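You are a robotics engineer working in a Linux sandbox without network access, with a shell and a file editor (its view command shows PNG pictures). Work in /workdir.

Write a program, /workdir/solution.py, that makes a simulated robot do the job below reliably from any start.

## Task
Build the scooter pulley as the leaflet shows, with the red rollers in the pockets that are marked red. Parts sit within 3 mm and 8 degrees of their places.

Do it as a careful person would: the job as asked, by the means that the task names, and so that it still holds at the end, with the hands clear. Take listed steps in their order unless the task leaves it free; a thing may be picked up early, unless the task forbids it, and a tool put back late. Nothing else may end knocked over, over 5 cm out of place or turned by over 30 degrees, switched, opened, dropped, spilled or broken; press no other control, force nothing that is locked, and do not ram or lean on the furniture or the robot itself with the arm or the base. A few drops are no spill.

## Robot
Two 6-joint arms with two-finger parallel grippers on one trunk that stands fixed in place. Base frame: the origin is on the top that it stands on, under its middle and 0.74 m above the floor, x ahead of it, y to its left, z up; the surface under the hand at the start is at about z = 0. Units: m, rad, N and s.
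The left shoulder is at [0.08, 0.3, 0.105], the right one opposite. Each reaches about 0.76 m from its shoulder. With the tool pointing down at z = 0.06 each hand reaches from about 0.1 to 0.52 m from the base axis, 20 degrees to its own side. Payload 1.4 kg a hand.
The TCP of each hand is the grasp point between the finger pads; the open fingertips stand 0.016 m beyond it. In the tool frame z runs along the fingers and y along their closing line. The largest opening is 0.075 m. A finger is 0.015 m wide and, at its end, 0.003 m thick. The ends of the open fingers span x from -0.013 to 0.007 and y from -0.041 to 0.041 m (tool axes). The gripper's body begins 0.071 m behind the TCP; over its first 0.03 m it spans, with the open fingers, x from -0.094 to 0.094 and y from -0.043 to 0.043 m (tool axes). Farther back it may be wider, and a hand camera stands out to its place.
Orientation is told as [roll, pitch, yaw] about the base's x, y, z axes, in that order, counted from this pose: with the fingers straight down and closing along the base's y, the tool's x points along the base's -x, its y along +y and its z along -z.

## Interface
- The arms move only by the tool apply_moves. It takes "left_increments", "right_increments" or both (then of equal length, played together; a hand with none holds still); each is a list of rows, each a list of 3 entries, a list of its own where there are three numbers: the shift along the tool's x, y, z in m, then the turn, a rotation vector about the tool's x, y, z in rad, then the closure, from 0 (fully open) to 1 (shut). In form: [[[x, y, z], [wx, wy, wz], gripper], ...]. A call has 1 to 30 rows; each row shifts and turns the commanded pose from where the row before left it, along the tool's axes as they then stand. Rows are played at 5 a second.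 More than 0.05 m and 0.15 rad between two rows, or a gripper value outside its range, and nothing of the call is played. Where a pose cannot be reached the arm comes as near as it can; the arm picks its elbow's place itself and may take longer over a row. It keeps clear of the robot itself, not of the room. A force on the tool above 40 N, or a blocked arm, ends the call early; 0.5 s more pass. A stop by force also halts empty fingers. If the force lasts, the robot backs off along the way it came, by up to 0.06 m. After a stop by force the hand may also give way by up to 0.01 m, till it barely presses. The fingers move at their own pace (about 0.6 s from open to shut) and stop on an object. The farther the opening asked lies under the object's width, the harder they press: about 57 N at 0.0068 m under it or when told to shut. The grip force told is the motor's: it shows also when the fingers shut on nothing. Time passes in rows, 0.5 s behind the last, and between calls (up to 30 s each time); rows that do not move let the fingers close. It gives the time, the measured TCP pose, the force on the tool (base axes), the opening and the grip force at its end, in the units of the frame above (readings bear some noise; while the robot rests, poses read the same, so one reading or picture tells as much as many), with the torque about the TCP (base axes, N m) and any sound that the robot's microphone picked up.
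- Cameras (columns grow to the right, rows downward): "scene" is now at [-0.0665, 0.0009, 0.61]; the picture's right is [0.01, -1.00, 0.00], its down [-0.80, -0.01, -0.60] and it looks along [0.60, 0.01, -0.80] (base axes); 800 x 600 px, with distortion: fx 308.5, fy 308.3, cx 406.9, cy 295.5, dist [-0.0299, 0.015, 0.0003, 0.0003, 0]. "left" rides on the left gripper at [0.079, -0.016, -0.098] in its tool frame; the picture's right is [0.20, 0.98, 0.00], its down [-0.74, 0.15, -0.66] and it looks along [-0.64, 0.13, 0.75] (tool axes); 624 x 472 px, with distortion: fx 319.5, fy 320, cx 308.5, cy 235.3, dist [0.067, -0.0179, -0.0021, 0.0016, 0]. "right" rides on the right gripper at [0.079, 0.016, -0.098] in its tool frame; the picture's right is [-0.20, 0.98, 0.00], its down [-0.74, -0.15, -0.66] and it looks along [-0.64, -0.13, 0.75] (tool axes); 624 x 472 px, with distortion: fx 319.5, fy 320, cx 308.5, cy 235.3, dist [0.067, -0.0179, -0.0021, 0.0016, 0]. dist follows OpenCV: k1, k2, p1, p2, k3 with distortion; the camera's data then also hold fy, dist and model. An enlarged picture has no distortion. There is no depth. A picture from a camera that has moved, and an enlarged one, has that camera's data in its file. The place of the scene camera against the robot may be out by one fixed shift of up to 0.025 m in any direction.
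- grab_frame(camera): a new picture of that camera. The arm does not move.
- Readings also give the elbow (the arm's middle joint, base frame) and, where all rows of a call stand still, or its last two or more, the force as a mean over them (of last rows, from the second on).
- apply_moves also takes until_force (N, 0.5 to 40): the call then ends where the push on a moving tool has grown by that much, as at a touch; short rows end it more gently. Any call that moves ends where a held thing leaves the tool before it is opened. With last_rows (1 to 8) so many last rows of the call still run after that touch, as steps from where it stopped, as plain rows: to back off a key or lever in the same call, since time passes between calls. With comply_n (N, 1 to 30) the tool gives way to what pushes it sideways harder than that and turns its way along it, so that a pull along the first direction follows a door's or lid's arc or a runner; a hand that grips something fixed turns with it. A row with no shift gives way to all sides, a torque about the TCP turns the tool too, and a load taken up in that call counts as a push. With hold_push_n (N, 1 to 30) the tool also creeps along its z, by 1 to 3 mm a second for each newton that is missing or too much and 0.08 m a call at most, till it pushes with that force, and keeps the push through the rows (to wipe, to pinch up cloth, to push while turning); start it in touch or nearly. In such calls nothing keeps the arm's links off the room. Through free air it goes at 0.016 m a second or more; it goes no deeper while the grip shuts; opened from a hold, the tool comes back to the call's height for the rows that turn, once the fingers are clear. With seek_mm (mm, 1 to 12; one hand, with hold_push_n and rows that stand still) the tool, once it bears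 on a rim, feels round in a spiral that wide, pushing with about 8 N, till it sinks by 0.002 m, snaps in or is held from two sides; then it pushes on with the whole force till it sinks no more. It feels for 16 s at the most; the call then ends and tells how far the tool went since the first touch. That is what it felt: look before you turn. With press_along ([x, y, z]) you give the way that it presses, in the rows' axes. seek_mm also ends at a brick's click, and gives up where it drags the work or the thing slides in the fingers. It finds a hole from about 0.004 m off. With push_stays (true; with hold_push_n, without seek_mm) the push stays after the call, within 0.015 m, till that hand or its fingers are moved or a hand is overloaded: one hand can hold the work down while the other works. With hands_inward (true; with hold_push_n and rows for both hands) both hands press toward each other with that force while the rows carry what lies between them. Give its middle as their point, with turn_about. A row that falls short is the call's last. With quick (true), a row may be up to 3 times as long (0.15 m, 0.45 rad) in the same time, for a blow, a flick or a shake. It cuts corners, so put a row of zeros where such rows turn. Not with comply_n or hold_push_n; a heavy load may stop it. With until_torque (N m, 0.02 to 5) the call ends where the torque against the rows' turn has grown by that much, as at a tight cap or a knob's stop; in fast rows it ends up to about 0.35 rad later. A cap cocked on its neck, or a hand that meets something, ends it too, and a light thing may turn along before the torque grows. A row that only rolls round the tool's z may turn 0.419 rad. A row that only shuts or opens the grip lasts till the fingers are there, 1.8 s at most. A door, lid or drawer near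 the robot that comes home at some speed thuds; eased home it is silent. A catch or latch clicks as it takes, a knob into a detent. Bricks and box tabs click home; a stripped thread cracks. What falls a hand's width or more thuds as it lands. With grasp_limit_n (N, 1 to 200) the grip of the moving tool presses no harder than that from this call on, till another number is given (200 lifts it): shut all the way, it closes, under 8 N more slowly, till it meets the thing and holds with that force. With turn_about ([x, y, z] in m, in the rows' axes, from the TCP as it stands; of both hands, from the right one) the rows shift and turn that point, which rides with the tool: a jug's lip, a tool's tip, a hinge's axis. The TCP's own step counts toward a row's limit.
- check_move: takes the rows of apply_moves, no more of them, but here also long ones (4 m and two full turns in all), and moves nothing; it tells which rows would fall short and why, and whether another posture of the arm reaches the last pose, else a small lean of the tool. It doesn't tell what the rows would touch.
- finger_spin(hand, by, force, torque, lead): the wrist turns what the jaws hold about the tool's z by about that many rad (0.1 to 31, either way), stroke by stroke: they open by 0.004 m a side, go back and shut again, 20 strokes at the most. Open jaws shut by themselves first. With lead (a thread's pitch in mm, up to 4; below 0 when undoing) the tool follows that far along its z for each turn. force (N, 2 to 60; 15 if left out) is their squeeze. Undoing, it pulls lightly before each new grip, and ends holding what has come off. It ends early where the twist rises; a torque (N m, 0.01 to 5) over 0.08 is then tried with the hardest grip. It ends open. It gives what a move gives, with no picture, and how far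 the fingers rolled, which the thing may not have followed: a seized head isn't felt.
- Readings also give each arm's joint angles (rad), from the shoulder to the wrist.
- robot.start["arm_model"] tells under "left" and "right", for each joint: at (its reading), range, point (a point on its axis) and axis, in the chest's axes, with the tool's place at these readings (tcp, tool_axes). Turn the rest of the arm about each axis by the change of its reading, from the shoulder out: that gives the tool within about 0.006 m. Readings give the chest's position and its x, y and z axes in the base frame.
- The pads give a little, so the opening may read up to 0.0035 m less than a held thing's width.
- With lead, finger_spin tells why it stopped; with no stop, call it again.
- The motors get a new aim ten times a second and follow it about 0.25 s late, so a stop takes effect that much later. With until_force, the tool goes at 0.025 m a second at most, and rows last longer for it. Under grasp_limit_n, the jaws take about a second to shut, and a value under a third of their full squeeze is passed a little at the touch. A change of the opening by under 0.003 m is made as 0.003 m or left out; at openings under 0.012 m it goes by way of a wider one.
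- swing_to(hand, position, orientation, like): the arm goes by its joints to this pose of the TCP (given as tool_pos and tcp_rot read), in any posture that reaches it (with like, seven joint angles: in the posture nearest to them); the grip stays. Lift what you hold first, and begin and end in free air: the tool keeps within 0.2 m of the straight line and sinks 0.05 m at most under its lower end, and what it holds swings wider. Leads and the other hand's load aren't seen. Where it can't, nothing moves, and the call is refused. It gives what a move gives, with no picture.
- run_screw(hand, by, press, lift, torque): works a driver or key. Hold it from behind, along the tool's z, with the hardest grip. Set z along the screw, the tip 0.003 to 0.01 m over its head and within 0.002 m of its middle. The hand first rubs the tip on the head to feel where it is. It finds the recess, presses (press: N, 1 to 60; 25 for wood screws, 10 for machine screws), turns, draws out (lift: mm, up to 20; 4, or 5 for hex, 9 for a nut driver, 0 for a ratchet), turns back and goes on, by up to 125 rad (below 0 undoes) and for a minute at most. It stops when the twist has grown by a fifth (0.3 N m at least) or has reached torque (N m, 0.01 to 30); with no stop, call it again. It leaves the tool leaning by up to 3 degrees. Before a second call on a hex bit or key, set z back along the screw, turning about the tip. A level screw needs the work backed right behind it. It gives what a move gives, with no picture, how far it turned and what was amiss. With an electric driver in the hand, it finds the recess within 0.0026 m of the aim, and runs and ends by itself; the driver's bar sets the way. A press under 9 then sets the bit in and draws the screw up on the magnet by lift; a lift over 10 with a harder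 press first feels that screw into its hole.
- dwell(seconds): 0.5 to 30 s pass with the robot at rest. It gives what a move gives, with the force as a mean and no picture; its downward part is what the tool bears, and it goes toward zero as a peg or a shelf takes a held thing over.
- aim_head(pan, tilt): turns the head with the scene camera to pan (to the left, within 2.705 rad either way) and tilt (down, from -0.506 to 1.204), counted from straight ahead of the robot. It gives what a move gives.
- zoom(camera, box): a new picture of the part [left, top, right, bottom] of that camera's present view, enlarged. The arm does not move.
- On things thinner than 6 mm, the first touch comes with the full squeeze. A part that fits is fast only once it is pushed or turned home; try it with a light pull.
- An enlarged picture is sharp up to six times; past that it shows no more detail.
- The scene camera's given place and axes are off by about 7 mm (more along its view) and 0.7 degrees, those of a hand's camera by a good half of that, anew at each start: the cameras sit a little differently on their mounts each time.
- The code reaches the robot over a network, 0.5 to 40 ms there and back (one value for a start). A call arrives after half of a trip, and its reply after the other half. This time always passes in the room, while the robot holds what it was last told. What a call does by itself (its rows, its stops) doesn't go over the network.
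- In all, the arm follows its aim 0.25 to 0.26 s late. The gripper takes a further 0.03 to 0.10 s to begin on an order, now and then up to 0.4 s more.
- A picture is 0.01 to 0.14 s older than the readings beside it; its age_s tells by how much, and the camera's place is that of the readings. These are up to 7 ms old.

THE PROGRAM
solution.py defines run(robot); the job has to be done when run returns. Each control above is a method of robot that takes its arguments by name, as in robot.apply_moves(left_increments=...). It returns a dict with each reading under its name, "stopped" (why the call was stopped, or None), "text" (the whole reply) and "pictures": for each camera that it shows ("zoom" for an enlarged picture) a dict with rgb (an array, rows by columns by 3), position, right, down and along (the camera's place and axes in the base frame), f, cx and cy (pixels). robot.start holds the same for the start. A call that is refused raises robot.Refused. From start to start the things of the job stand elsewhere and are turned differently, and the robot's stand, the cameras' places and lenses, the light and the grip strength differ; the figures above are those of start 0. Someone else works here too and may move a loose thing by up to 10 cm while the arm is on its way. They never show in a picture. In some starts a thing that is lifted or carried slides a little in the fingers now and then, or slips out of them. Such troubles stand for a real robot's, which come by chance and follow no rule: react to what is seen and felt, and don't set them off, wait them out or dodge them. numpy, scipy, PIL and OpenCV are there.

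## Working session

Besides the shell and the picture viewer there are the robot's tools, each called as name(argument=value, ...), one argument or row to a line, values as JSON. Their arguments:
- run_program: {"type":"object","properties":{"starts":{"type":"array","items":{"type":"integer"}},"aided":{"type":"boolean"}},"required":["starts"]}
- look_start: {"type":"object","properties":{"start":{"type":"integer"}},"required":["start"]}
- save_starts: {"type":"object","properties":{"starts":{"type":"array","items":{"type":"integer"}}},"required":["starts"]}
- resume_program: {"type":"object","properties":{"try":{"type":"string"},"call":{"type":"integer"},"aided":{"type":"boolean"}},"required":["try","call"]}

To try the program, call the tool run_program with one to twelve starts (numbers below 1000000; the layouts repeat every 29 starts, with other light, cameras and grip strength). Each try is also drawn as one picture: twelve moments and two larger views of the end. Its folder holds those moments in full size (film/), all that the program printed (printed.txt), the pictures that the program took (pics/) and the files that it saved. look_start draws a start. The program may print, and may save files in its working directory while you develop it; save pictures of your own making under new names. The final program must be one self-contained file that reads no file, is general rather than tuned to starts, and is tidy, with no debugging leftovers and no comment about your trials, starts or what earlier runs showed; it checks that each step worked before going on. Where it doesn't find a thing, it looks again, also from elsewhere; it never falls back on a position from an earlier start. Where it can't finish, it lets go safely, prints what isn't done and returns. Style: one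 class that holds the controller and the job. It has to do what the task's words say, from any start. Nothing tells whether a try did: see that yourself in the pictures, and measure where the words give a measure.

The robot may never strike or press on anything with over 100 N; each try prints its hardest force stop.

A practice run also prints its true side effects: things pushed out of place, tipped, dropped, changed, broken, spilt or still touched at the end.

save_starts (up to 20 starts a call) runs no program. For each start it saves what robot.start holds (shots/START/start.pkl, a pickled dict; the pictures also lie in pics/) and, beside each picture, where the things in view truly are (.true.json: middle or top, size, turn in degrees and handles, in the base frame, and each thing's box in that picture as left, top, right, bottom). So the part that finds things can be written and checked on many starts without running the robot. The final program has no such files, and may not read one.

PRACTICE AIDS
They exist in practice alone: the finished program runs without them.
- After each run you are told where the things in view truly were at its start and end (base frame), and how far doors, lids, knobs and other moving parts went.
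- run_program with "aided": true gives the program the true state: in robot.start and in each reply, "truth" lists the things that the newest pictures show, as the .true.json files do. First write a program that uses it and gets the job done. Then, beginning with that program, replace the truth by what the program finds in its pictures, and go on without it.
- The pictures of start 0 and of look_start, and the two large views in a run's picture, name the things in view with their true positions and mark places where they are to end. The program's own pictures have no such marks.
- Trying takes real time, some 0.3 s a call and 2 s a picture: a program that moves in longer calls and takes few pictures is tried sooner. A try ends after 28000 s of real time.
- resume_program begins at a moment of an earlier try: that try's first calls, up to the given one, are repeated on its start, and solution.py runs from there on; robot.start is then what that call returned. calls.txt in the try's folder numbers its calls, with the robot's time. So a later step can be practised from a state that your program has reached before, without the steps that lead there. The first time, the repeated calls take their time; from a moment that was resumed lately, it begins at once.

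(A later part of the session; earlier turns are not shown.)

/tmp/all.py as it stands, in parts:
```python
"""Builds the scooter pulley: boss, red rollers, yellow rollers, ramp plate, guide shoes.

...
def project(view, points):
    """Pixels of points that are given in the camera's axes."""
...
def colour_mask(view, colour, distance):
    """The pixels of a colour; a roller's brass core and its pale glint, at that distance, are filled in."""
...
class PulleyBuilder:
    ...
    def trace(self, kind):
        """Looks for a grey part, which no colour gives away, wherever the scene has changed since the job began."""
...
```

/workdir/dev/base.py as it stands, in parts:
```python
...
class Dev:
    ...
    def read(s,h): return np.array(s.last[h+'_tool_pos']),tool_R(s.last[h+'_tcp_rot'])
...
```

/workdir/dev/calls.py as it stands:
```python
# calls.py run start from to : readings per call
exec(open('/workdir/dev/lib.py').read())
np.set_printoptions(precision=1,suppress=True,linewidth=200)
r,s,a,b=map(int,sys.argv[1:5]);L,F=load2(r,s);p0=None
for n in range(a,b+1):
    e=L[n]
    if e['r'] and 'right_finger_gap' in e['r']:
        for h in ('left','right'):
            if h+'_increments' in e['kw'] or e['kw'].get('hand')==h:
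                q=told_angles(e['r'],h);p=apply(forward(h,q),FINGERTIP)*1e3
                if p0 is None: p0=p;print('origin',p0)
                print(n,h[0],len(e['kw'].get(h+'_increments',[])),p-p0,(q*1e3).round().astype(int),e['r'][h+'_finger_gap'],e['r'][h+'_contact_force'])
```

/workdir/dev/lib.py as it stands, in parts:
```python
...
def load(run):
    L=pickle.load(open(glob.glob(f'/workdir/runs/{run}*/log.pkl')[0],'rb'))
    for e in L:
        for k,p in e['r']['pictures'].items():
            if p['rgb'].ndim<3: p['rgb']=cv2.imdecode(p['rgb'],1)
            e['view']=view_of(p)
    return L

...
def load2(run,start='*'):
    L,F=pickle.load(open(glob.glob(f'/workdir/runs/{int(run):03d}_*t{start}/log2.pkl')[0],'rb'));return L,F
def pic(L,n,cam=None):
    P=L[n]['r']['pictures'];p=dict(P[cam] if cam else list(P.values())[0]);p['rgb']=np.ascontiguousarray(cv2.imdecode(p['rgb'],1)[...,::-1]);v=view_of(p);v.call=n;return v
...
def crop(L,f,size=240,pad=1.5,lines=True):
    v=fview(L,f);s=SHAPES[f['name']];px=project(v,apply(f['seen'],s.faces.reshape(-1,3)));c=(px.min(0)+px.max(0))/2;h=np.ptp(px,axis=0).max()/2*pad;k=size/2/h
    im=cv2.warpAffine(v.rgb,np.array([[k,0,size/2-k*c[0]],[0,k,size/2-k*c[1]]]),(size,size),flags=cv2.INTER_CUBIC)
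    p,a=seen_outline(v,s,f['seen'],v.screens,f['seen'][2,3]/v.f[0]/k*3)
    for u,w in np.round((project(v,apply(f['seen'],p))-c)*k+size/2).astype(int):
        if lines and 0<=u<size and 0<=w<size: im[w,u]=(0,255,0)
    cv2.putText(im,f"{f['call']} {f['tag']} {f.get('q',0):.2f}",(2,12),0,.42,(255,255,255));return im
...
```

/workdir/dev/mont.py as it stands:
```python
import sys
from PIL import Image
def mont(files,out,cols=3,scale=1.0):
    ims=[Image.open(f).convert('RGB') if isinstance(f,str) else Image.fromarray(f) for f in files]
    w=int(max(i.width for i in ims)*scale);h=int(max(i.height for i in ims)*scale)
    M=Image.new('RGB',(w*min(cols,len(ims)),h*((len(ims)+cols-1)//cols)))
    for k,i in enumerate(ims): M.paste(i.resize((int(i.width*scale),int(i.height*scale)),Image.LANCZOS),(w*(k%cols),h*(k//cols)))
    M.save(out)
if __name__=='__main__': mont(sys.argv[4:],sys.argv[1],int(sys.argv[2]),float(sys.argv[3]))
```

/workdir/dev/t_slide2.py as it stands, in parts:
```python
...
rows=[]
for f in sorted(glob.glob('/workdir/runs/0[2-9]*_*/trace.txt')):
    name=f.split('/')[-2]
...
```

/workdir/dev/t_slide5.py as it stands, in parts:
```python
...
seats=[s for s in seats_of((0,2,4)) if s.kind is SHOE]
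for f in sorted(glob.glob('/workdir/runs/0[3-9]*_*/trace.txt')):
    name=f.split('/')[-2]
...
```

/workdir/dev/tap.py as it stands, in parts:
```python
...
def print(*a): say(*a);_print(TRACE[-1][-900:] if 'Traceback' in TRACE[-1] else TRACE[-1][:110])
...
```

```bash
cd /workdir && cat dev/zooms.py; python dev/calls.py 034 55 0 22 | cut -c1-150
```

```text
# zooms.py run start n n n ... : montage of pictures with the best rated fit drawn
exec(open('/workdir/dev/lib.py').read())
L,F=load2(*sys.argv[1:3]);ims=[]
ns=list(map(int,sys.argv[3:]))
if not ns: print([(n,e['kw']['camera'][0]) for n,e in enumerate(L) if e['name']=='zoom'].__repr__().replace(' ','').replace("'",''));sys.exit()
for n in ns:
    v=pic(L,n);im=v.rgb.copy();fs=[f for f in F if f['call']==n and f['tag']=='rate']
    if fs:
        f=max(fs,key=lambda f:f['q']);p,a=seen_outline(v,SHAPES[f['name']],f['seen'],None,.001)
        for u,w in np.round(project(v,apply(f['seen'],p))).astype(int): cv2.circle(im,(u,w),1,(0,255,0),-1)
    im=cv2.resize(im,(468,354),interpolation=cv2.INTER_AREA);cv2.putText(im,f"{n} {f['q']:.2f}" if fs else str(n),(4,16),0,.55,(255,255,255),2);ims.append(im)
mont(ims,'/tmp/m.png',3)
origin [-40.8 521.3 114.4]
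2 l 26 [0. 0. 0.] [1998 -316  508 -552    0    0] 0.0751 [0.2, 0.3, -0.2]
3 l 0 [0.1 0.  0. ] [1998 -316  508 -552    0    2] 0.0751 [0.2, -0.4, 0.1]
4 r 26 [   -0.5 -1043.9    -2.8] [-1997  -290   497  -546     0     3] 0.0751 [-0.1, 0.5, 0.2]
5 r 0 [   -0.3 -1043.9    -2.8] [-1995  -290   497  -546    -2     3] 0.0751 [0.0, 0.4, -0.1]
10 r 30 [ 356.6 -574.4   81.1] [ 742  239 -365 -171   26 -112] 0.0751 [-2.3, -2.6, -1.6]
11 r 8 [ 372.  -461.2   -1.8] [ 925  710 -735 -187   -3  -16] 0.0751 [-0.1, -1.4, -0.4]
12 r 0 [ 371.9 -461.1   -1.8] [ 925  710 -735 -187   -2  -17] 0.0751 [-0.2, -0.4, 0.7]
14 r 16 [ 379.  -448.7  -15.4] [ 925  637 -552 -302  203 1114] 0.0751 [1.8, 2.9, 0.9]
15 r 0 [ 378.9 -448.8  -16.4] [ 925  635 -545 -307  203 1115] 0.0751 [-0.8, -0.8, 0.4]
16 r 2 [ 379.7 -450.1  -24.9] [ 923  653 -543 -307  201 1119] 0.0751 [-1.6, -0.6, -0.1]
18 r 11 [ 359.1 -447.3  -18.3] [1119  370  -42 -676 -167 1527] 0.0751 [0.1, 0.7, 0.4]
19 r 0 [ 358.7 -447.7  -19.3] [1119  370  -39 -677 -166 1527] 0.0751 [-0.9, -0.4, -0.5]
20 r 2 [ 358.3 -447.   -26.8] [1121  387  -37 -681 -167 1531] 0.0751 [-0.2, -1.0, 1.1]
22 r 26 [ 366.8 -450.4  -14.6] [ 923  450 -236 -632    4 -283] 0.0751 [-1.2, -1.5, -0.5]
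```

```bash
cd /workdir && python dev/zooms.py 034 55 | cut -c1-700; python dev/zooms.py 034 55 8 62 105 116 120 125
```

```text
[(1,s),(6,s),(7,s),(8,s),(13,r),(17,r),(21,r),(25,r),(29,r),(33,r),(37,r),(43,r),(47,r),(51,r),(53,r),(58,r),(62,r),(65,s),(66,s),(67,s),(68,s),(69,s),(70,s),(71,s),(72,s),(73,s),(74,s),(75,s),(76,s),(77,s),(78,s),(79,s),(83,r),(87,r),(93,r),(98,r),(100,r),(105,r),(110,s),(111,s),(112,s),(116,r),(120,r),(125,r),(129,r),(134,r),(138,s),(139,s),(140,s),(146,r),(151,r),(153,r),(156,r),(161,r),(163,r),(165,r),(167,r),(171,r),(173,r),(175,r),(180,r),(184,r),(190,r),(192,r),(196,r),(198,r),(203,r),(207,s),(211,l),(215,l),(219,l),(223,l),(227,l),(231,l),(235,l),(241,l),(243,l),(246,l),(248,l),(253,l),(257,l),(262,l),(265,l),(267,l),(272,l),(276,l),(282,l),(285,l),(287,l),(292,l),(296,l),(302,l),(30
```

View /tmp/m.png

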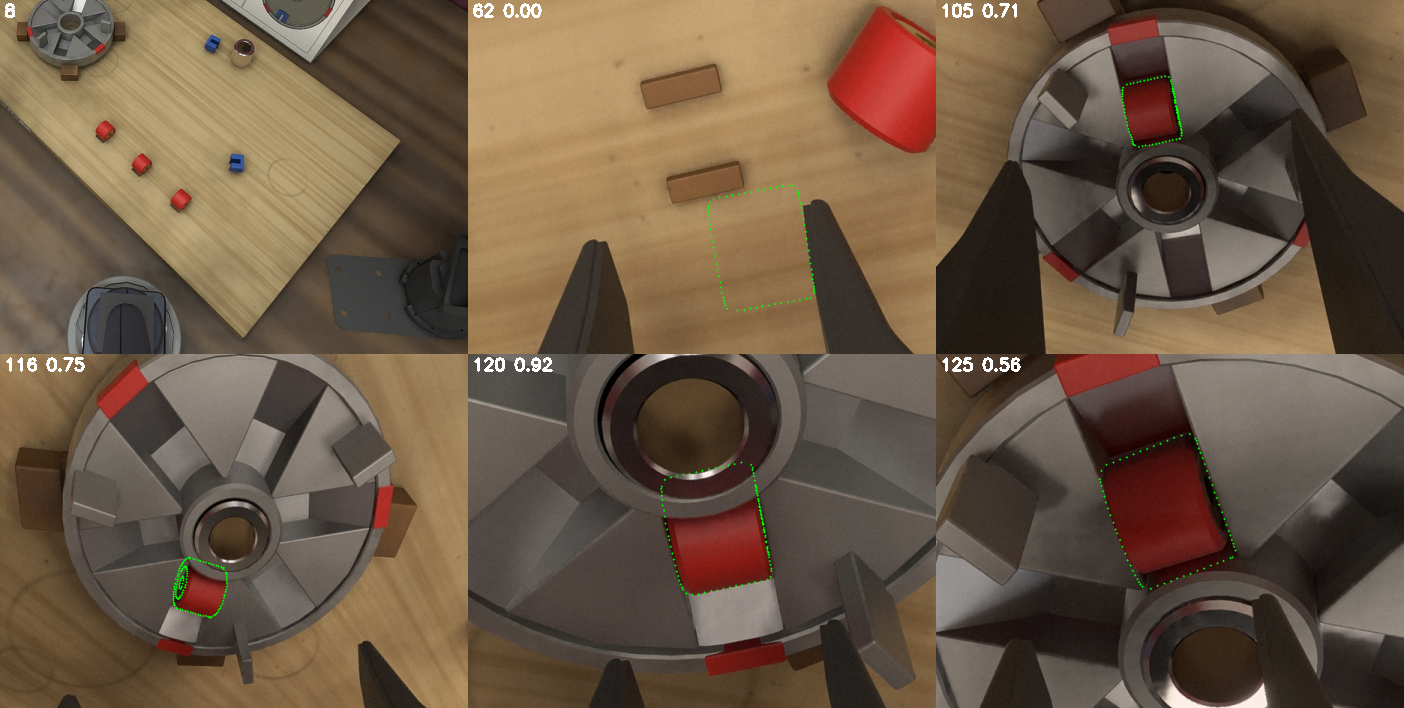

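```bash
cd /workdir && cat src/40_finding.py
```

```text
# ---------------------------------------------------------------- finding things in a picture
# view.camera is the camera's pose in the room, view.screens are the faces known to stand in the way,
# view.changes is a mask, where there is one, of what is new in the scene.

FLATTERY = 0.12  # what the pulley's own edges add to the quality of a grey part that is fitted on it


def behind(view, faces):
    """The view with more faces (camera's axes) in its way."""
    return Record(**{**vars(view), "screens": np.r_[view.screens, faces]})


def colour_mask(view, colour, distance):
    """The pixels of a colour; a roller's brass core and its pale glint, at that distance, are filled in."""
    if colour not in view.slopes:
        r, g, b = np.moveaxis(np.log(cv2.GaussianBlur(view.rgb.astype(np.float32), (0, 0), 0.7) + 10), -1, 0)
        gaps = np.ones((2 * int(0.0045 * view.f[0] / distance) + 1,) * 2, np.uint8)
        if colour == "red":
            mask = (r - g > 0.62) & (g - b < 0.55 * (r - g))
            mask = cv2.morphologyEx(mask.astype(np.uint8), cv2.MORPH_CLOSE, gaps) & (r - b > 0.35)
        elif colour == "yellow":
            mask = (g - b > 0.78) & (r - g < 0.45 * (g - b))
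            mask = cv2.morphologyEx(mask.astype(np.uint8), cv2.MORPH_CLOSE, gaps) & (g - b > 0.4)
        else:
            mask = (b - r > 0.42) & (b - g > 0.2)
        view.slopes[colour] = mask.astype(np.uint8)
    return view.slopes[colour]


def painted(view, faces):
    """The pixels that faces, given in the camera's axes, cover."""
    mask = np.zeros(view.rgb.shape[:2], np.uint8)
    corners = np.round(16 * project(view, faces[(faces[:, :, 2] > 0.005).all(1)])).astype(np.int32)
    for triangle in corners:
        cv2.fillConvexPoly(mask, triangle, 1, shift=4)
    return mask


def colour_match(view, kind, T):
    """How well, from 0 to 1, a part at T (camera's axes) and the patch of its colour cover each other."""
    body = painted(view, apply(T, kind.shape.faces))
    near = cv2.dilate(body, np.ones((3, 3), np.uint8), iterations=int(0.003 * view.f[0] / T[2, 3]) + 1)
    rows, columns = np.nonzero(near)
    pick = slice(None, None, len(rows) // 1500 + 1)
    rows, columns = rows[pick], columns[pick]
    if len(rows) < 10:
        return 0.0
    coloured, covered = colour_mask(view, kind.colour, T[2, 3])[rows, columns] > 0, body[rows, columns] > 0
    sight, rgb = unit(rays(view, np.c_[columns, rows])), view.rgb[rows, columns] + 10.0
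    maybe_hidden, surely_hidden = (hidden(sight * (np.linalg.norm(T[:3, 3]) - share * kind.size), view.screens)
                                   for share in (0.3, 1.1))
    if kind is SHOE:  # its faces may look only a little bluer than what is round it, and a post may stand in its slot
        hue = rgb[:, 2] / rgb[:, 0]
        plain = max(np.median(np.append(hue[~covered], 1)), 0.7)
        coloured |= np.where(covered, hue > 1.15 * plain, (hue > 1.35 * plain) & ~maybe_hidden)
        maybe_hidden |= nearness(sight, view.screens) > nearness(sight, apply(T, kind.shape.faces))
    washed_out = (kind is YELLOW) & (rgb[:, 1] > 240)
    shown = coloured | ~maybe_hidden & ~washed_out & (rgb.max(1) > 50)
    return ((coloured & covered) * (1 - 0.5 * surely_hidden)).sum() / max(((coloured | covered) & shown).sum(), 1)


def level_prior(T, shift=0.01, height=0.002, tilt=0.01, yaw=0.3):
    """Information, for nudges of T (room's axes), that it stays on its level."""
    turn = np.kron(np.eye(2), T[:3, :3])
    return turn.T @ loose([shift, shift, height], [tilt, tilt, yaw]) @ turn


def level_search(view, s, T, reach, step, grid=0.0007):
    """Shifts a shape on its level (room's axes), up to reach each way: the best score and its pose."""
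    into = inv(view.camera)
    points, along = seen_outline(view, s, into @ T, view.screens, step)
    if len(points) < 12:
        return 0.0, T
    scale = view.f[0] / (into @ T)[2, 3]
    grid = max(1.2 / scale, grid)
    line = np.arange(-reach, reach + grid / 2, grid)
    shifts = np.stack(np.meshgrid(line, line, [0]), -1).reshape(-1, 3)
    pixels, normals = pixels_and_normals(view, into @ T, points, along)
    flow = np.stack([project(view, apply(into @ shifted(T, d), points)) - pixels for d in 1e-3 * np.eye(3)], 1) / 1e-3
    score = edge_score(view, grid * scale, pixels[:, None] + shifts @ flow, normals)
    return float(score.max()), shifted(T, shifts[np.argmax(score)])


def fit_in_room(view, s, T, prior, coarse=0.0012):
    """fit_pose for a pose in the room's axes; the result also holds the pose in the camera's axes."""
    seen = inv(view.camera) @ T
    step = max(0.0008, 1.5 * seen[2, 3] / view.f[0])
    fit = fit_pose(view, s, seen, prior, view.screens, np.geomspace(coarse, 0.00022, 4 + (coarse > 0.0015)), step)
    fit.seen, fit.T = fit.T, view.camera @ fit.T
    return fit


def best_fit(view, s, guesses, reach, keep=3, **level):
    """Fits of the guesses whose outlines suit the picture best after a search on their level."""
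    step = max(0.0012, np.ptp(s.faces[..., 0]) / 30)
    ranked = sorted((level_search(view, s, T, reach, step) for T in guesses), key=lambda found: -found[0])
    return [fit_in_room(view, s, T, level_prior(T, **level), 0.0016) for _, T in ranked[:keep]]


def best_slide(view, s, T, reach):
    """A fit for a camera whose own pose is known only roughly."""
    slides = []
    for yaw in np.array([-2, -1, 0, 1, 2]) * (0.02 + reach):
        seen = inv(view.camera) @ T @ pose(rz(yaw))
        slides += [slide_search(view, s, pose(seen[:3, :3], seen[:3, 3] * (1 + more * reach)), reach, None, 0.004, 0.0012)
                   for more in (-1.6, -0.8, 0, 0.8, 1.6)]
    fits = [fit_in_room(view, s, view.camera @ seen, loose(0.02, 0.1), 0.0025)
            for seen, _ in sorted(slides, key=lambda found: -found[1])[:4]]
    return max(fits, key=lambda fit: fit.share)


def rate(view, kind, fit):
    """Gives a fit its quality: from its edges, and from its colour or else from how much of it shows and is new."""
    fit.quality = fit.share * min(fit.length / (6 * kind.size), 1)
    if kind.colour and fit.length:
        fit.quality = np.sqrt(fit.share) * colour_match(view, kind, fit.seen) ** 2
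    elif view.changes:
        body = painted(view.changes, apply(fit.seen, kind.shape.faces))
        fit.quality *= min(1.4 * (body * view.changes.mask).sum() / max(body.sum(), 1), 1)
    return fit


def favourite(fits, lead=1.1):
    """The first of the fits, unless another is better by that factor."""
    best = max(fits, key=lambda fit: fit.quality)
    return best if best.quality > lead * fits[0].quality else fits[0]


def spot(view, kind, pixel, rests, level):
    """The best fit of a part that lies, in any of its ways, on a level at about this pixel."""
    fits = []
    for way in rests:
        middle = onto_level(view, view.camera, pixel, level + way.height)[0]
        guesses = [pose(rz(yaw) @ way.R, middle) for yaw in way.yaws]
        for fit in best_fit(view, kind.shape, guesses, 0.004 if kind.colour else 0.012, height=0.002):
            rate(view, kind, fit).quality -= 0.04 * (way is not kind.rests[0])
            fits.append(fit)
    return max(fits, key=lambda fit: fit.quality)


def tumbled(view, kind, fit, pixel, level):
    """The fit, or a better one of the part lying askew on that level at about this pixel."""
    leans = [rot(axis) for k in range(1, 6) for axis in arc(0.11 * k, 0, count=6 * k)[1:]]
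    tilts = [rot(axis) for tilt in (0.17, 0.45) for axis in arc(tilt, 0, count=7)[1:]]
    for stage in range(3):
        if not 0.3 * kind.enough < fit.quality < 0.65:
            break
        R = fit.T[:3, :3]
        if kind is PLATE:
            turns = R @ spins(60)[:20, :3, :3] if stage else leans @ R
        else:
            turns = [np.eye(3), *tilts, *Rotation.random(0 if stage else 90, 0).as_matrix()] @ R
        heights = level - (kind.shape.faces @ turns[:, 2].T).min((0, 1))
        guesses = [pose(R, onto_level(view, view.camera, pixel, height)[0]) for R, height in zip(turns, heights)]
        reach = 0.004 if stage or kind.colour else 0.4 * kind.size
        fits = best_fit(view, kind.shape, guesses, reach, keep=len(guesses) // 15 + 3, height=0.002, tilt=0.2)
        fit, before = favourite([fit] + [rate(view, kind, other) for other in fits]), fit
        if fit is before:
            break
        pixel = project(view, fit.seen[:3, 3])
    return fit


def on_board(board, points, margin=0.0):
    return np.all(np.abs(apply(inv(board), points)[..., :2]) < BOARD_HALF + margin, -1)


def board_spots(board, apart, margin=0.0):
    """The middles of cells that cover the board and a margin round it."""
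    x, y = (np.linspace(-half, half, 2 * int(np.ceil(2 * half / apart)) + 1)[1::2] for half in BOARD_HALF + margin)
    return apply(board, np.stack(np.meshgrid(x, y, [0]), -1).reshape(-1, 3))


def from_above(view, image, middle, reach, grid):
    """An image as it lies on the level of middle: the cells' places and what they show."""
    line = np.arange(-reach, reach, grid)
    places = middle + np.stack(np.meshgrid(line, line, [0]), -1)[:, :, 0]
    there = apply(inv(view.camera), places)
    pixels = project(view, there)
    return places, sample(image, pixels), inside(view, pixels) & (there[..., 2] > 0.5 * np.abs(there[..., :2]).max(-1))


def peaks(places, score, apart, count):
    """The places of the highest scores that lie some cells apart."""
    top = (score == cv2.dilate(score, np.ones((2 * apart + 1,) * 2, np.uint8))) & (score > 0)
    return places[top][np.argsort(-score[top])[:count]]


def grey_discs(view, level, count):
    """Places where something grey, of the size of the sheave or the plate, has light wood round it."""
    grid = 0.004
    wood = view.rgb[..., 1].astype(np.float32) - view.rgb[..., 2]
    places, wood, shown = from_above(view, wood, np.array([0.3, 0, level]), 0.7, grid)
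    middle = cv2.filter2D(wood, -1, (lambda disc: disc / disc.sum())(cv2.circle(np.zeros((21, 21)), (10, 10), 10, 1, -1)))
    wood = cv2.blur(wood, (5, 5))
    ring = [np.roll(wood, tuple(np.round(d[:2]).astype(int)), (0, 1)) for d in arc(0.072 / grid, 0, count=12)[1:]]
    return peaks(places, (np.percentile(ring, 35, axis=0) - middle).astype(np.float32) * shown, 10, count)


def changed_pixels(before, now):
    """Where two pictures from one spot differ."""
    gain = cv2.GaussianBlur(np.log((now.rgb + np.float32(25)) / (before.rgb + np.float32(25))), (0, 0), 0.7)
    mask = (np.abs(gain - np.median(gain, (0, 1))).max(-1) > 0.13).astype(np.float32)
    return cv2.morphologyEx(mask, cv2.MORPH_CLOSE, np.ones((3, 3)))


def patches(view, size, count):
    """Places at which the view's mask has a patch of about this radius."""
    grid = 0.002
    places, mask, shown = from_above(view, view.mask, np.array([0.3, 0, BOARD_TOP + 0.015]), 0.7, grid)
    inner, outer = (cv2.GaussianBlur(mask, (0, 0), share * size / grid) for share in (0.55, 1.1))
    return peaks(places, (inner - outer - 0.1) * shown, int(size / grid), count)


def candidates(view, kind, board, margin):
    """Pixels at which such a part may lie on the board or within a margin round it."""
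    into = inv(view.camera)
    if kind is PLATE:
        places = grey_discs(view, BOARD_TOP + 0.008, 3)
    elif kind is BOSS:
        cells = board_spots(board, 0.06, margin) + kind.rests[0].height * UP
        cells = cells[inside(view, project(view, apply(into, cells)))]
        found = [level_search(view, kind.shape, pose(None, cell), 0.042, 0.003, 0.0012) for cell in cells]
        places = np.reshape([T[:3, 3] for _, T in sorted(found, key=lambda f: -f[0])], (-1, 3))
    else:
        distance = apply(into, onto_level(view, view.camera, view.size / 2, BOARD_TOP))[0, 2]
        mask = cv2.morphologyEx(colour_mask(view, kind.colour, distance), cv2.MORPH_CLOSE, np.ones((5, 5), np.uint8))
        stats = cv2.connectedComponentsWithStats(mask)[2]
        places = onto_level(view, view.camera, stats[:, :2] + (stats[:, 2:4] - 1) / 2, BOARD_TOP + 0.008)
        area = stats[:, 4] * (apply(into, places)[:, 2] / view.f[0] / kind.size) ** 2
        places = places[(area > 0.5) & (area < 5)]
    places = places[on_board(board, places, margin) & (unit(view.camera[:3, 3] - places)[:, 2] > 0.4)]
    places = apply(into, places)
    pixels, half = project(view, places), min(kind.size, 0.02) * view.f[0] / places[:, 2:]
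    return pixels[inside(view, pixels, half) & ~hidden(places, view.screens, 0.05)]


def marked_pockets(view, seen):
    """Which of the six pockets have a red mark on the rim."""
    marks = apply(seen, arc(0.0495, 0.0244, count=6)[:6])
    r, g, _ = sample(cv2.blur(np.log(view.rgb.astype(np.float32) + 10), (3, 3)), project(view, marks)[None])[0].T
    return [k for k in range(6) if r[k] - g[k] > np.min(r - g) + 0.4]


def find_board(view, sheave):
    """The pose of the board under the sheave."""
    guesses = [pose(rz(yaw), sheave[:3, 3]) @ pose(None, -FIXTURE) for yaw in np.radians(np.arange(0, 360, 1.5))]
    _, T = max((level_search(view, BOARD, T, 0.005, 0.012) for T in guesses), key=lambda found: found[0])
    return fit_in_room(view, BOARD, T, level_prior(T, height=0.003), 0.006)


def find_leaflet(view, board):
    """The pose of the leaflet's stand, which is behind the board."""
    guesses = [board @ pose(rz(yaw), [x, 0.26, -BOARD_TOP]) for x in np.arange(-0.2, 0.21, 0.04) for yaw in (-0.04, 0, 0.04)]
    _, T = max((level_search(view, LEAFLET, T, 0.025, 0.01) for T in guesses), key=lambda found: found[0])
    return fit_in_room(view, LEAFLET, T, level_prior(T, height=0.003), 0.006)
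```

```bash
cd /workdir && cat > /tmp/t.py <<'EOF'
exec(open('/workdir/dev/lib.py').read())
L,F=load2('034','55');ims=[]
for n in (105,129):
    fs=[f for f in F if f['call']==n and f['tag']=='rate']
    f=fs[0];v=pic(L,n)
    px=project(v,f['seen'][:3,3]);h=int(0.018*v.f[0]/f['seen'][2,3]);u,w=px.astype(int).ravel()
    m=colour_mask(v,'red',f['seen'][2,3])
    for im in (np.clip(v.rgb*1.6,0,255).astype(np.uint8),np.repeat(m[...,None]*255,3,2)):
        ims.append(cv2.resize(im[max(w-h,0):w+h,max(u-h,0):u+h],(300,300),interpolation=cv2.INTER_CUBIC))
    ims.append(crop(L,fs[0],300));ims.append(crop(L,max(fs,key=lambda f:f['q']),300))
    print([(round(f['q'],2),round(f['share'],2)) for f in fs])
    print(v.rgb[w,u-h:u+h:max(h//20,1)].tolist())
mont(ims,'/tmp/m.png',4)
EOF
python /tmp/t.py
```

```text
[(np.float64(0.64), 0.79), (np.float64(0.69), 0.79), (np.float64(0.63), 0.77), (np.float64(0.71), 0.82)]
[[128, 119, 110], [125, 116, 107], [127, 121, 109], [118, 109, 100], [122, 113, 104], [125, 116, 109], [118, 109, 100], [122, 113, 104], [127, 117, 108], [121, 112, 103], [121, 111, 102], [120, 111, 102], [119, 110, 101], [120, 110, 101], [76, 18, 14], [105, 25, 18], [102, 21, 17], [103, 24, 19], [108, 29, 24], [103, 22, 18], [110, 29, 25], [108, 29, 25], [106, 27, 22], [109, 30, 25], [111, 32, 27], [112, 33, 28], [113, 36, 30], [110, 35, 29], [110, 35, 30], [115, 40, 34], [113, 38, 33], [114, 39, 33], [116, 38, 34], [118, 41, 35], [88, 14, 11], [77, 19, 15], [24, 19, 16], [36, 31, 28], [99, 92, 84], [103, 94, 87], [106, 99, 89], [101, 94, 86], [104, 95, 86], [101, 94, 86], [101, 94, 86], [104, 97, 89], [101, 94, 86], [98, 91, 83], [98, 91, 83], [97, 93, 84], [99, 90, 83], [96, 89, 81]]
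[(np.float64(0.72), 0.81), (np.float64(0.69), 0.81), (np.float64(0.68), 0.8), (np.float64(0.7), 0.8), (np.float64(0.69), 0.79), (np.float64(0.71), 0.8), (np.float64(0.47), 0.54), (np.float64(0.38), 0.48), (np.float64(0.35), 0.47), (np.float64(0.29), 0.31), (np.float64(0.68), 0.81), (np.float64(0.72), 0.8), (np.float64(0.73), 0.81), (np.float64(0.73), 0.81), (np.float64(0.73), 0.81), (np.float64(0.66), 0.71), (np.float64(0.75), 0.8), (np.float64(0.72), 0.82), (np.float64(0.72), 0.81), (np.float64(0.72), 0.81), (np.float64(0.54), 0.69), (np.float64(0.55), 0.69), (np.float64(0.37), 0.48), (np.float64(0.3), 0.36), (np.float64(0.63), 0.79), (np.float64(0.63), 0.79), (np.float64(0.66), 0.8), (np.float64(0.64), 0.8), (np.float64(0.67), 0.8), (np.float64(0.69), 0.8), (np.float64(0.69), 0.8), (np.float64(0.65), 0.78), (np.float64(0.63), 0.78), (np.float64(0.65), 0.79), (np.float64(0.33), 0.49), (np.float64(0.46), 0.67), (np.float64(0.59), 0.65), (np.float64(0.41), 0.53), (np.float64(0.51), 0.72), (np.float64(0.61), 0.74), (np.float64(0.7), 0.82), (np.float64(0.44), 0.76), (np.float64(0.45), 0.65), (np.float64(0.43), 0.66), (np.float64(0.7), 0.83), (np.float64(0.62), 0.75), (np.float64(0.61), 0.69), (np.float64(0.59), 0.67)]
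[[149, 139, 129], [149, 139, 129], [147, 138, 129], [144, 136, 125], [147, 137, 128], [138, 130, 119], [141, 131, 121], [136, 126, 116], [129, 120, 113], [130, 120, 111], [126, 118, 107], [78, 20, 18], [103, 25, 21], [97, 22, 17], [95, 20, 15], [90, 16, 13], [99, 25, 22], [94, 23, 17], [101, 27, 24], [101, 28, 22], [105, 34, 32], [108, 37, 31], [112, 38, 35], [115, 42, 36], [44, 37, 29], [53, 44, 37], [45, 36, 29], [43, 34, 29], [44, 35, 28], [73, 63, 53], [115, 106, 97], [119, 110, 101], [118, 109, 100], [121, 112, 103], [122, 112, 103], [120, 111, 102], [119, 110, 101], [109, 100, 93], [106, 99, 89], [106, 97, 88], [107, 98, 91]]
```

View /tmp/m.png

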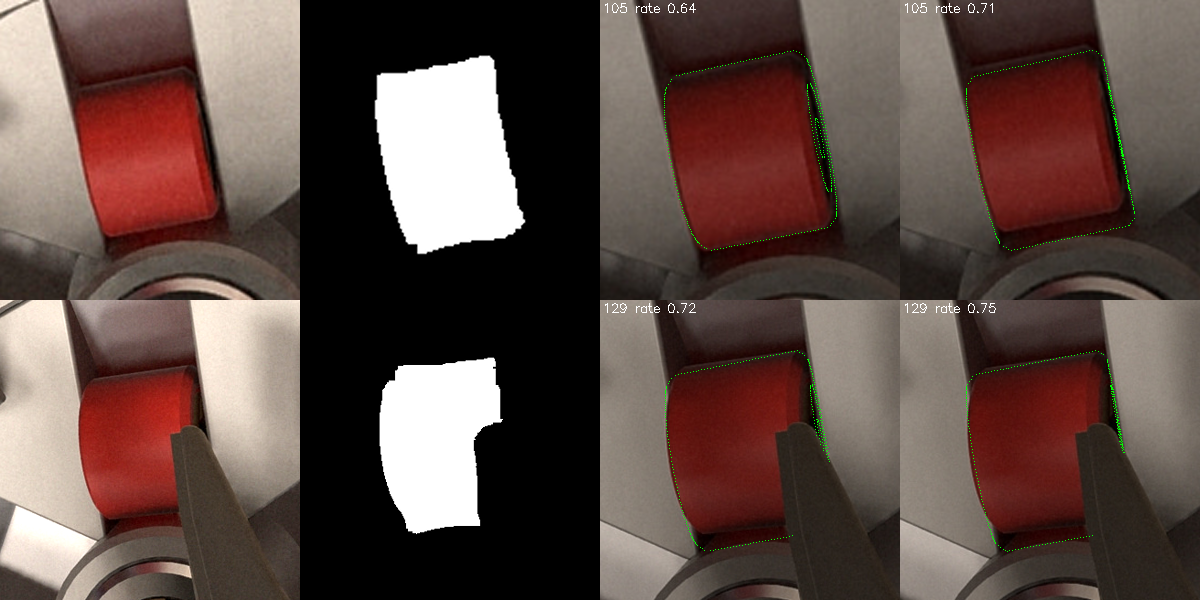

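```bash
cd /workdir && cat > dev/t_insp.py <<'EOF'
# every inspection: quality of the fit at home, of the best other one, verdict, and the truth
exec(open('/workdir/dev/lib.py').read())
import collections
HOME={'red':34,'yel':34,'gui':49,'bos':29,'ram':51}
tab=collections.defaultdict(list)
for f in sorted(glob.glob('/workdir/runs/0[2-9]*_*/trace.txt')):
    name=f.split('/')[-2]
    if int(name[:3])<int(sys.argv[1]): continue
    L,F=pickle.load(open(f.replace('trace.txt','log2.pkl'),'rb'))
    by=collections.defaultdict(list)
    for g in F: by[g['call']].append(g)
    for l in open(f):
        if '   seat ' not in l: continue
        n=int(l[1:].split(']')[0]);t=L[n]['r'].get('truth')
        rs=[g for g in by[n] if g['tag']=='rate']
        if not t or not rs: continue
        k=rs[-1]['name'];qs=[g['q'] for g in rs if g['name']==k]
        if k=='ramp plate': continue
        se=[g for g in by[n] if g['tag']=='see'][0];home=[g for g in rs if g['name']==k][0]
        d=(home['camera']@home['seen'])[:3,3]-(se['camera']@se['seen'])[:3,3]
        sh=[x for x in t if 'sheave' in x['name'] or 'plate' in x['name'] and x['centre'][2]>0.045]
        if not sh: continue
        c=[(np.linalg.norm((np.array(x['centre'])-sh[0]['centre'])[:2]-d[:2]),x['centre'][2]*1e3-HOME[k[:3]]) for x in t if k in x['name']]
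        dist,dz=min(c) if c else (1,0)
        truth='none' if dist>0.015 else 'seated' if dz<2.5 and dist<0.004 else 'off'
        tab[k[:3],truth,l.split()[2]].append((round(float(max(qs[1:] or [0])/max(qs[0],0.01)),2),round(float(qs[0]),2),name[1:3]+'/'+name[9:],n))
for k in sorted(tab):
    v=sorted(tab[k]);print(k,len(v),v[::-1][:5] if k[1]=='seated' else v[:6],'low q0',sorted(x[1] for x in v)[:4])
EOF
python dev/t_insp.py 29
```

```text
('bos', 'none', 'None') 1 [(1.44, 0.24, '31/38', 47)] low q0 [0.24]
('bos', 'seated', 'False') 2 [(1.67, 0.4, '32/44', 278), (1.12, 0.67, '29/27', 55)] low q0 [0.4, 0.67]
('bos', 'seated', 'True') 46 [(1.06, 0.67, '29/56', 111), (1.05, 0.73, '33/48', 52), (1.05, 0.73, '32/35', 45), (1.05, 0.73, '31/39', 54), (1.04, 0.76, '31/35', 44)] low q0 [0.58, 0.62, 0.64, 0.65]
('gui', 'none', 'False') 1 [(82.28, 0.0, '33/43', 309)] low q0 [0.0]
('gui', 'off', 'False') 2 [(1.0, 0.87, '32/35', 420), (1.01, 0.86, '32/35', 417)] low q0 [0.86, 0.87]
('gui', 'seated', 'True') 236 [(1.06, 0.81, '32/44', 450), (1.06, 0.81, '30/57', 290), (1.06, 0.79, '31/34', 271), (1.05, 0.83, '29/56', 606), (1.05, 0.82, '31/39', 286)] low q0 [0.75, 0.77, 0.78, 0.78]
('red', 'off', 'False') 6 [(2.63, 0.32, '32/44', 104), (3.09, 0.27, '32/31', 111), (3.33, 0.27, '32/35', 87), (3.56, 0.24, '32/31', 114), (3.56, 0.24, '32/35', 84), (3.62, 0.24, '32/44', 107)] low q0 [0.24, 0.24, 0.24, 0.27]
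('red', 'off', 'True') 1 [(0.96, 0.3, '31/35', 107)] low q0 [0.3]
('red', 'seated', 'False') 4 [(1.4, 0.35, '29/56', 196), (1.21, 0.35, '30/27', 196), (1.1, 0.64, '34/55', 105), (1.1, 0.64, '32/31', 303)] low q0 [0.35, 0.35, 0.64, 0.64]
('red', 'seated', 'True') 137 [(1.15, 0.72, '32/31', 301), (1.09, 0.67, '32/31', 170), (1.08, 0.74, '34/61', 79), (1.07, 0.63, '33/43', 101), (1.07, 0.62, '34/61', 119)] low q0 [0.55, 0.6, 0.6, 0.6]
('yel', 'off', 'False') 11 [(1.0, 0.55, '32/31', 312), (1.38, 0.21, '29/30', 277), (1.95, 0.39, '32/44', 284), (2.34, 0.33, '32/35', 306), (2.54, 0.31, '32/44', 293), (3.19, 0.23, '34/88', 267)] low q0 [0.13, 0.14, 0.19, 0.21]
('yel', 'seated', 'False') 1 [(1.11, 0.6, '32/44', 283)] low q0 [0.6]
('yel', 'seated', 'True') 132 [(1.09, 0.73, '34/31', 150), (1.07, 0.75, '30/51', 174), (1.07, 0.68, '33/48', 191), (1.07, 0.67, '30/51', 133), (1.05, 0.83, '32/31', 304)] low q0 [0.54, 0.55, 0.55, 0.56]
```

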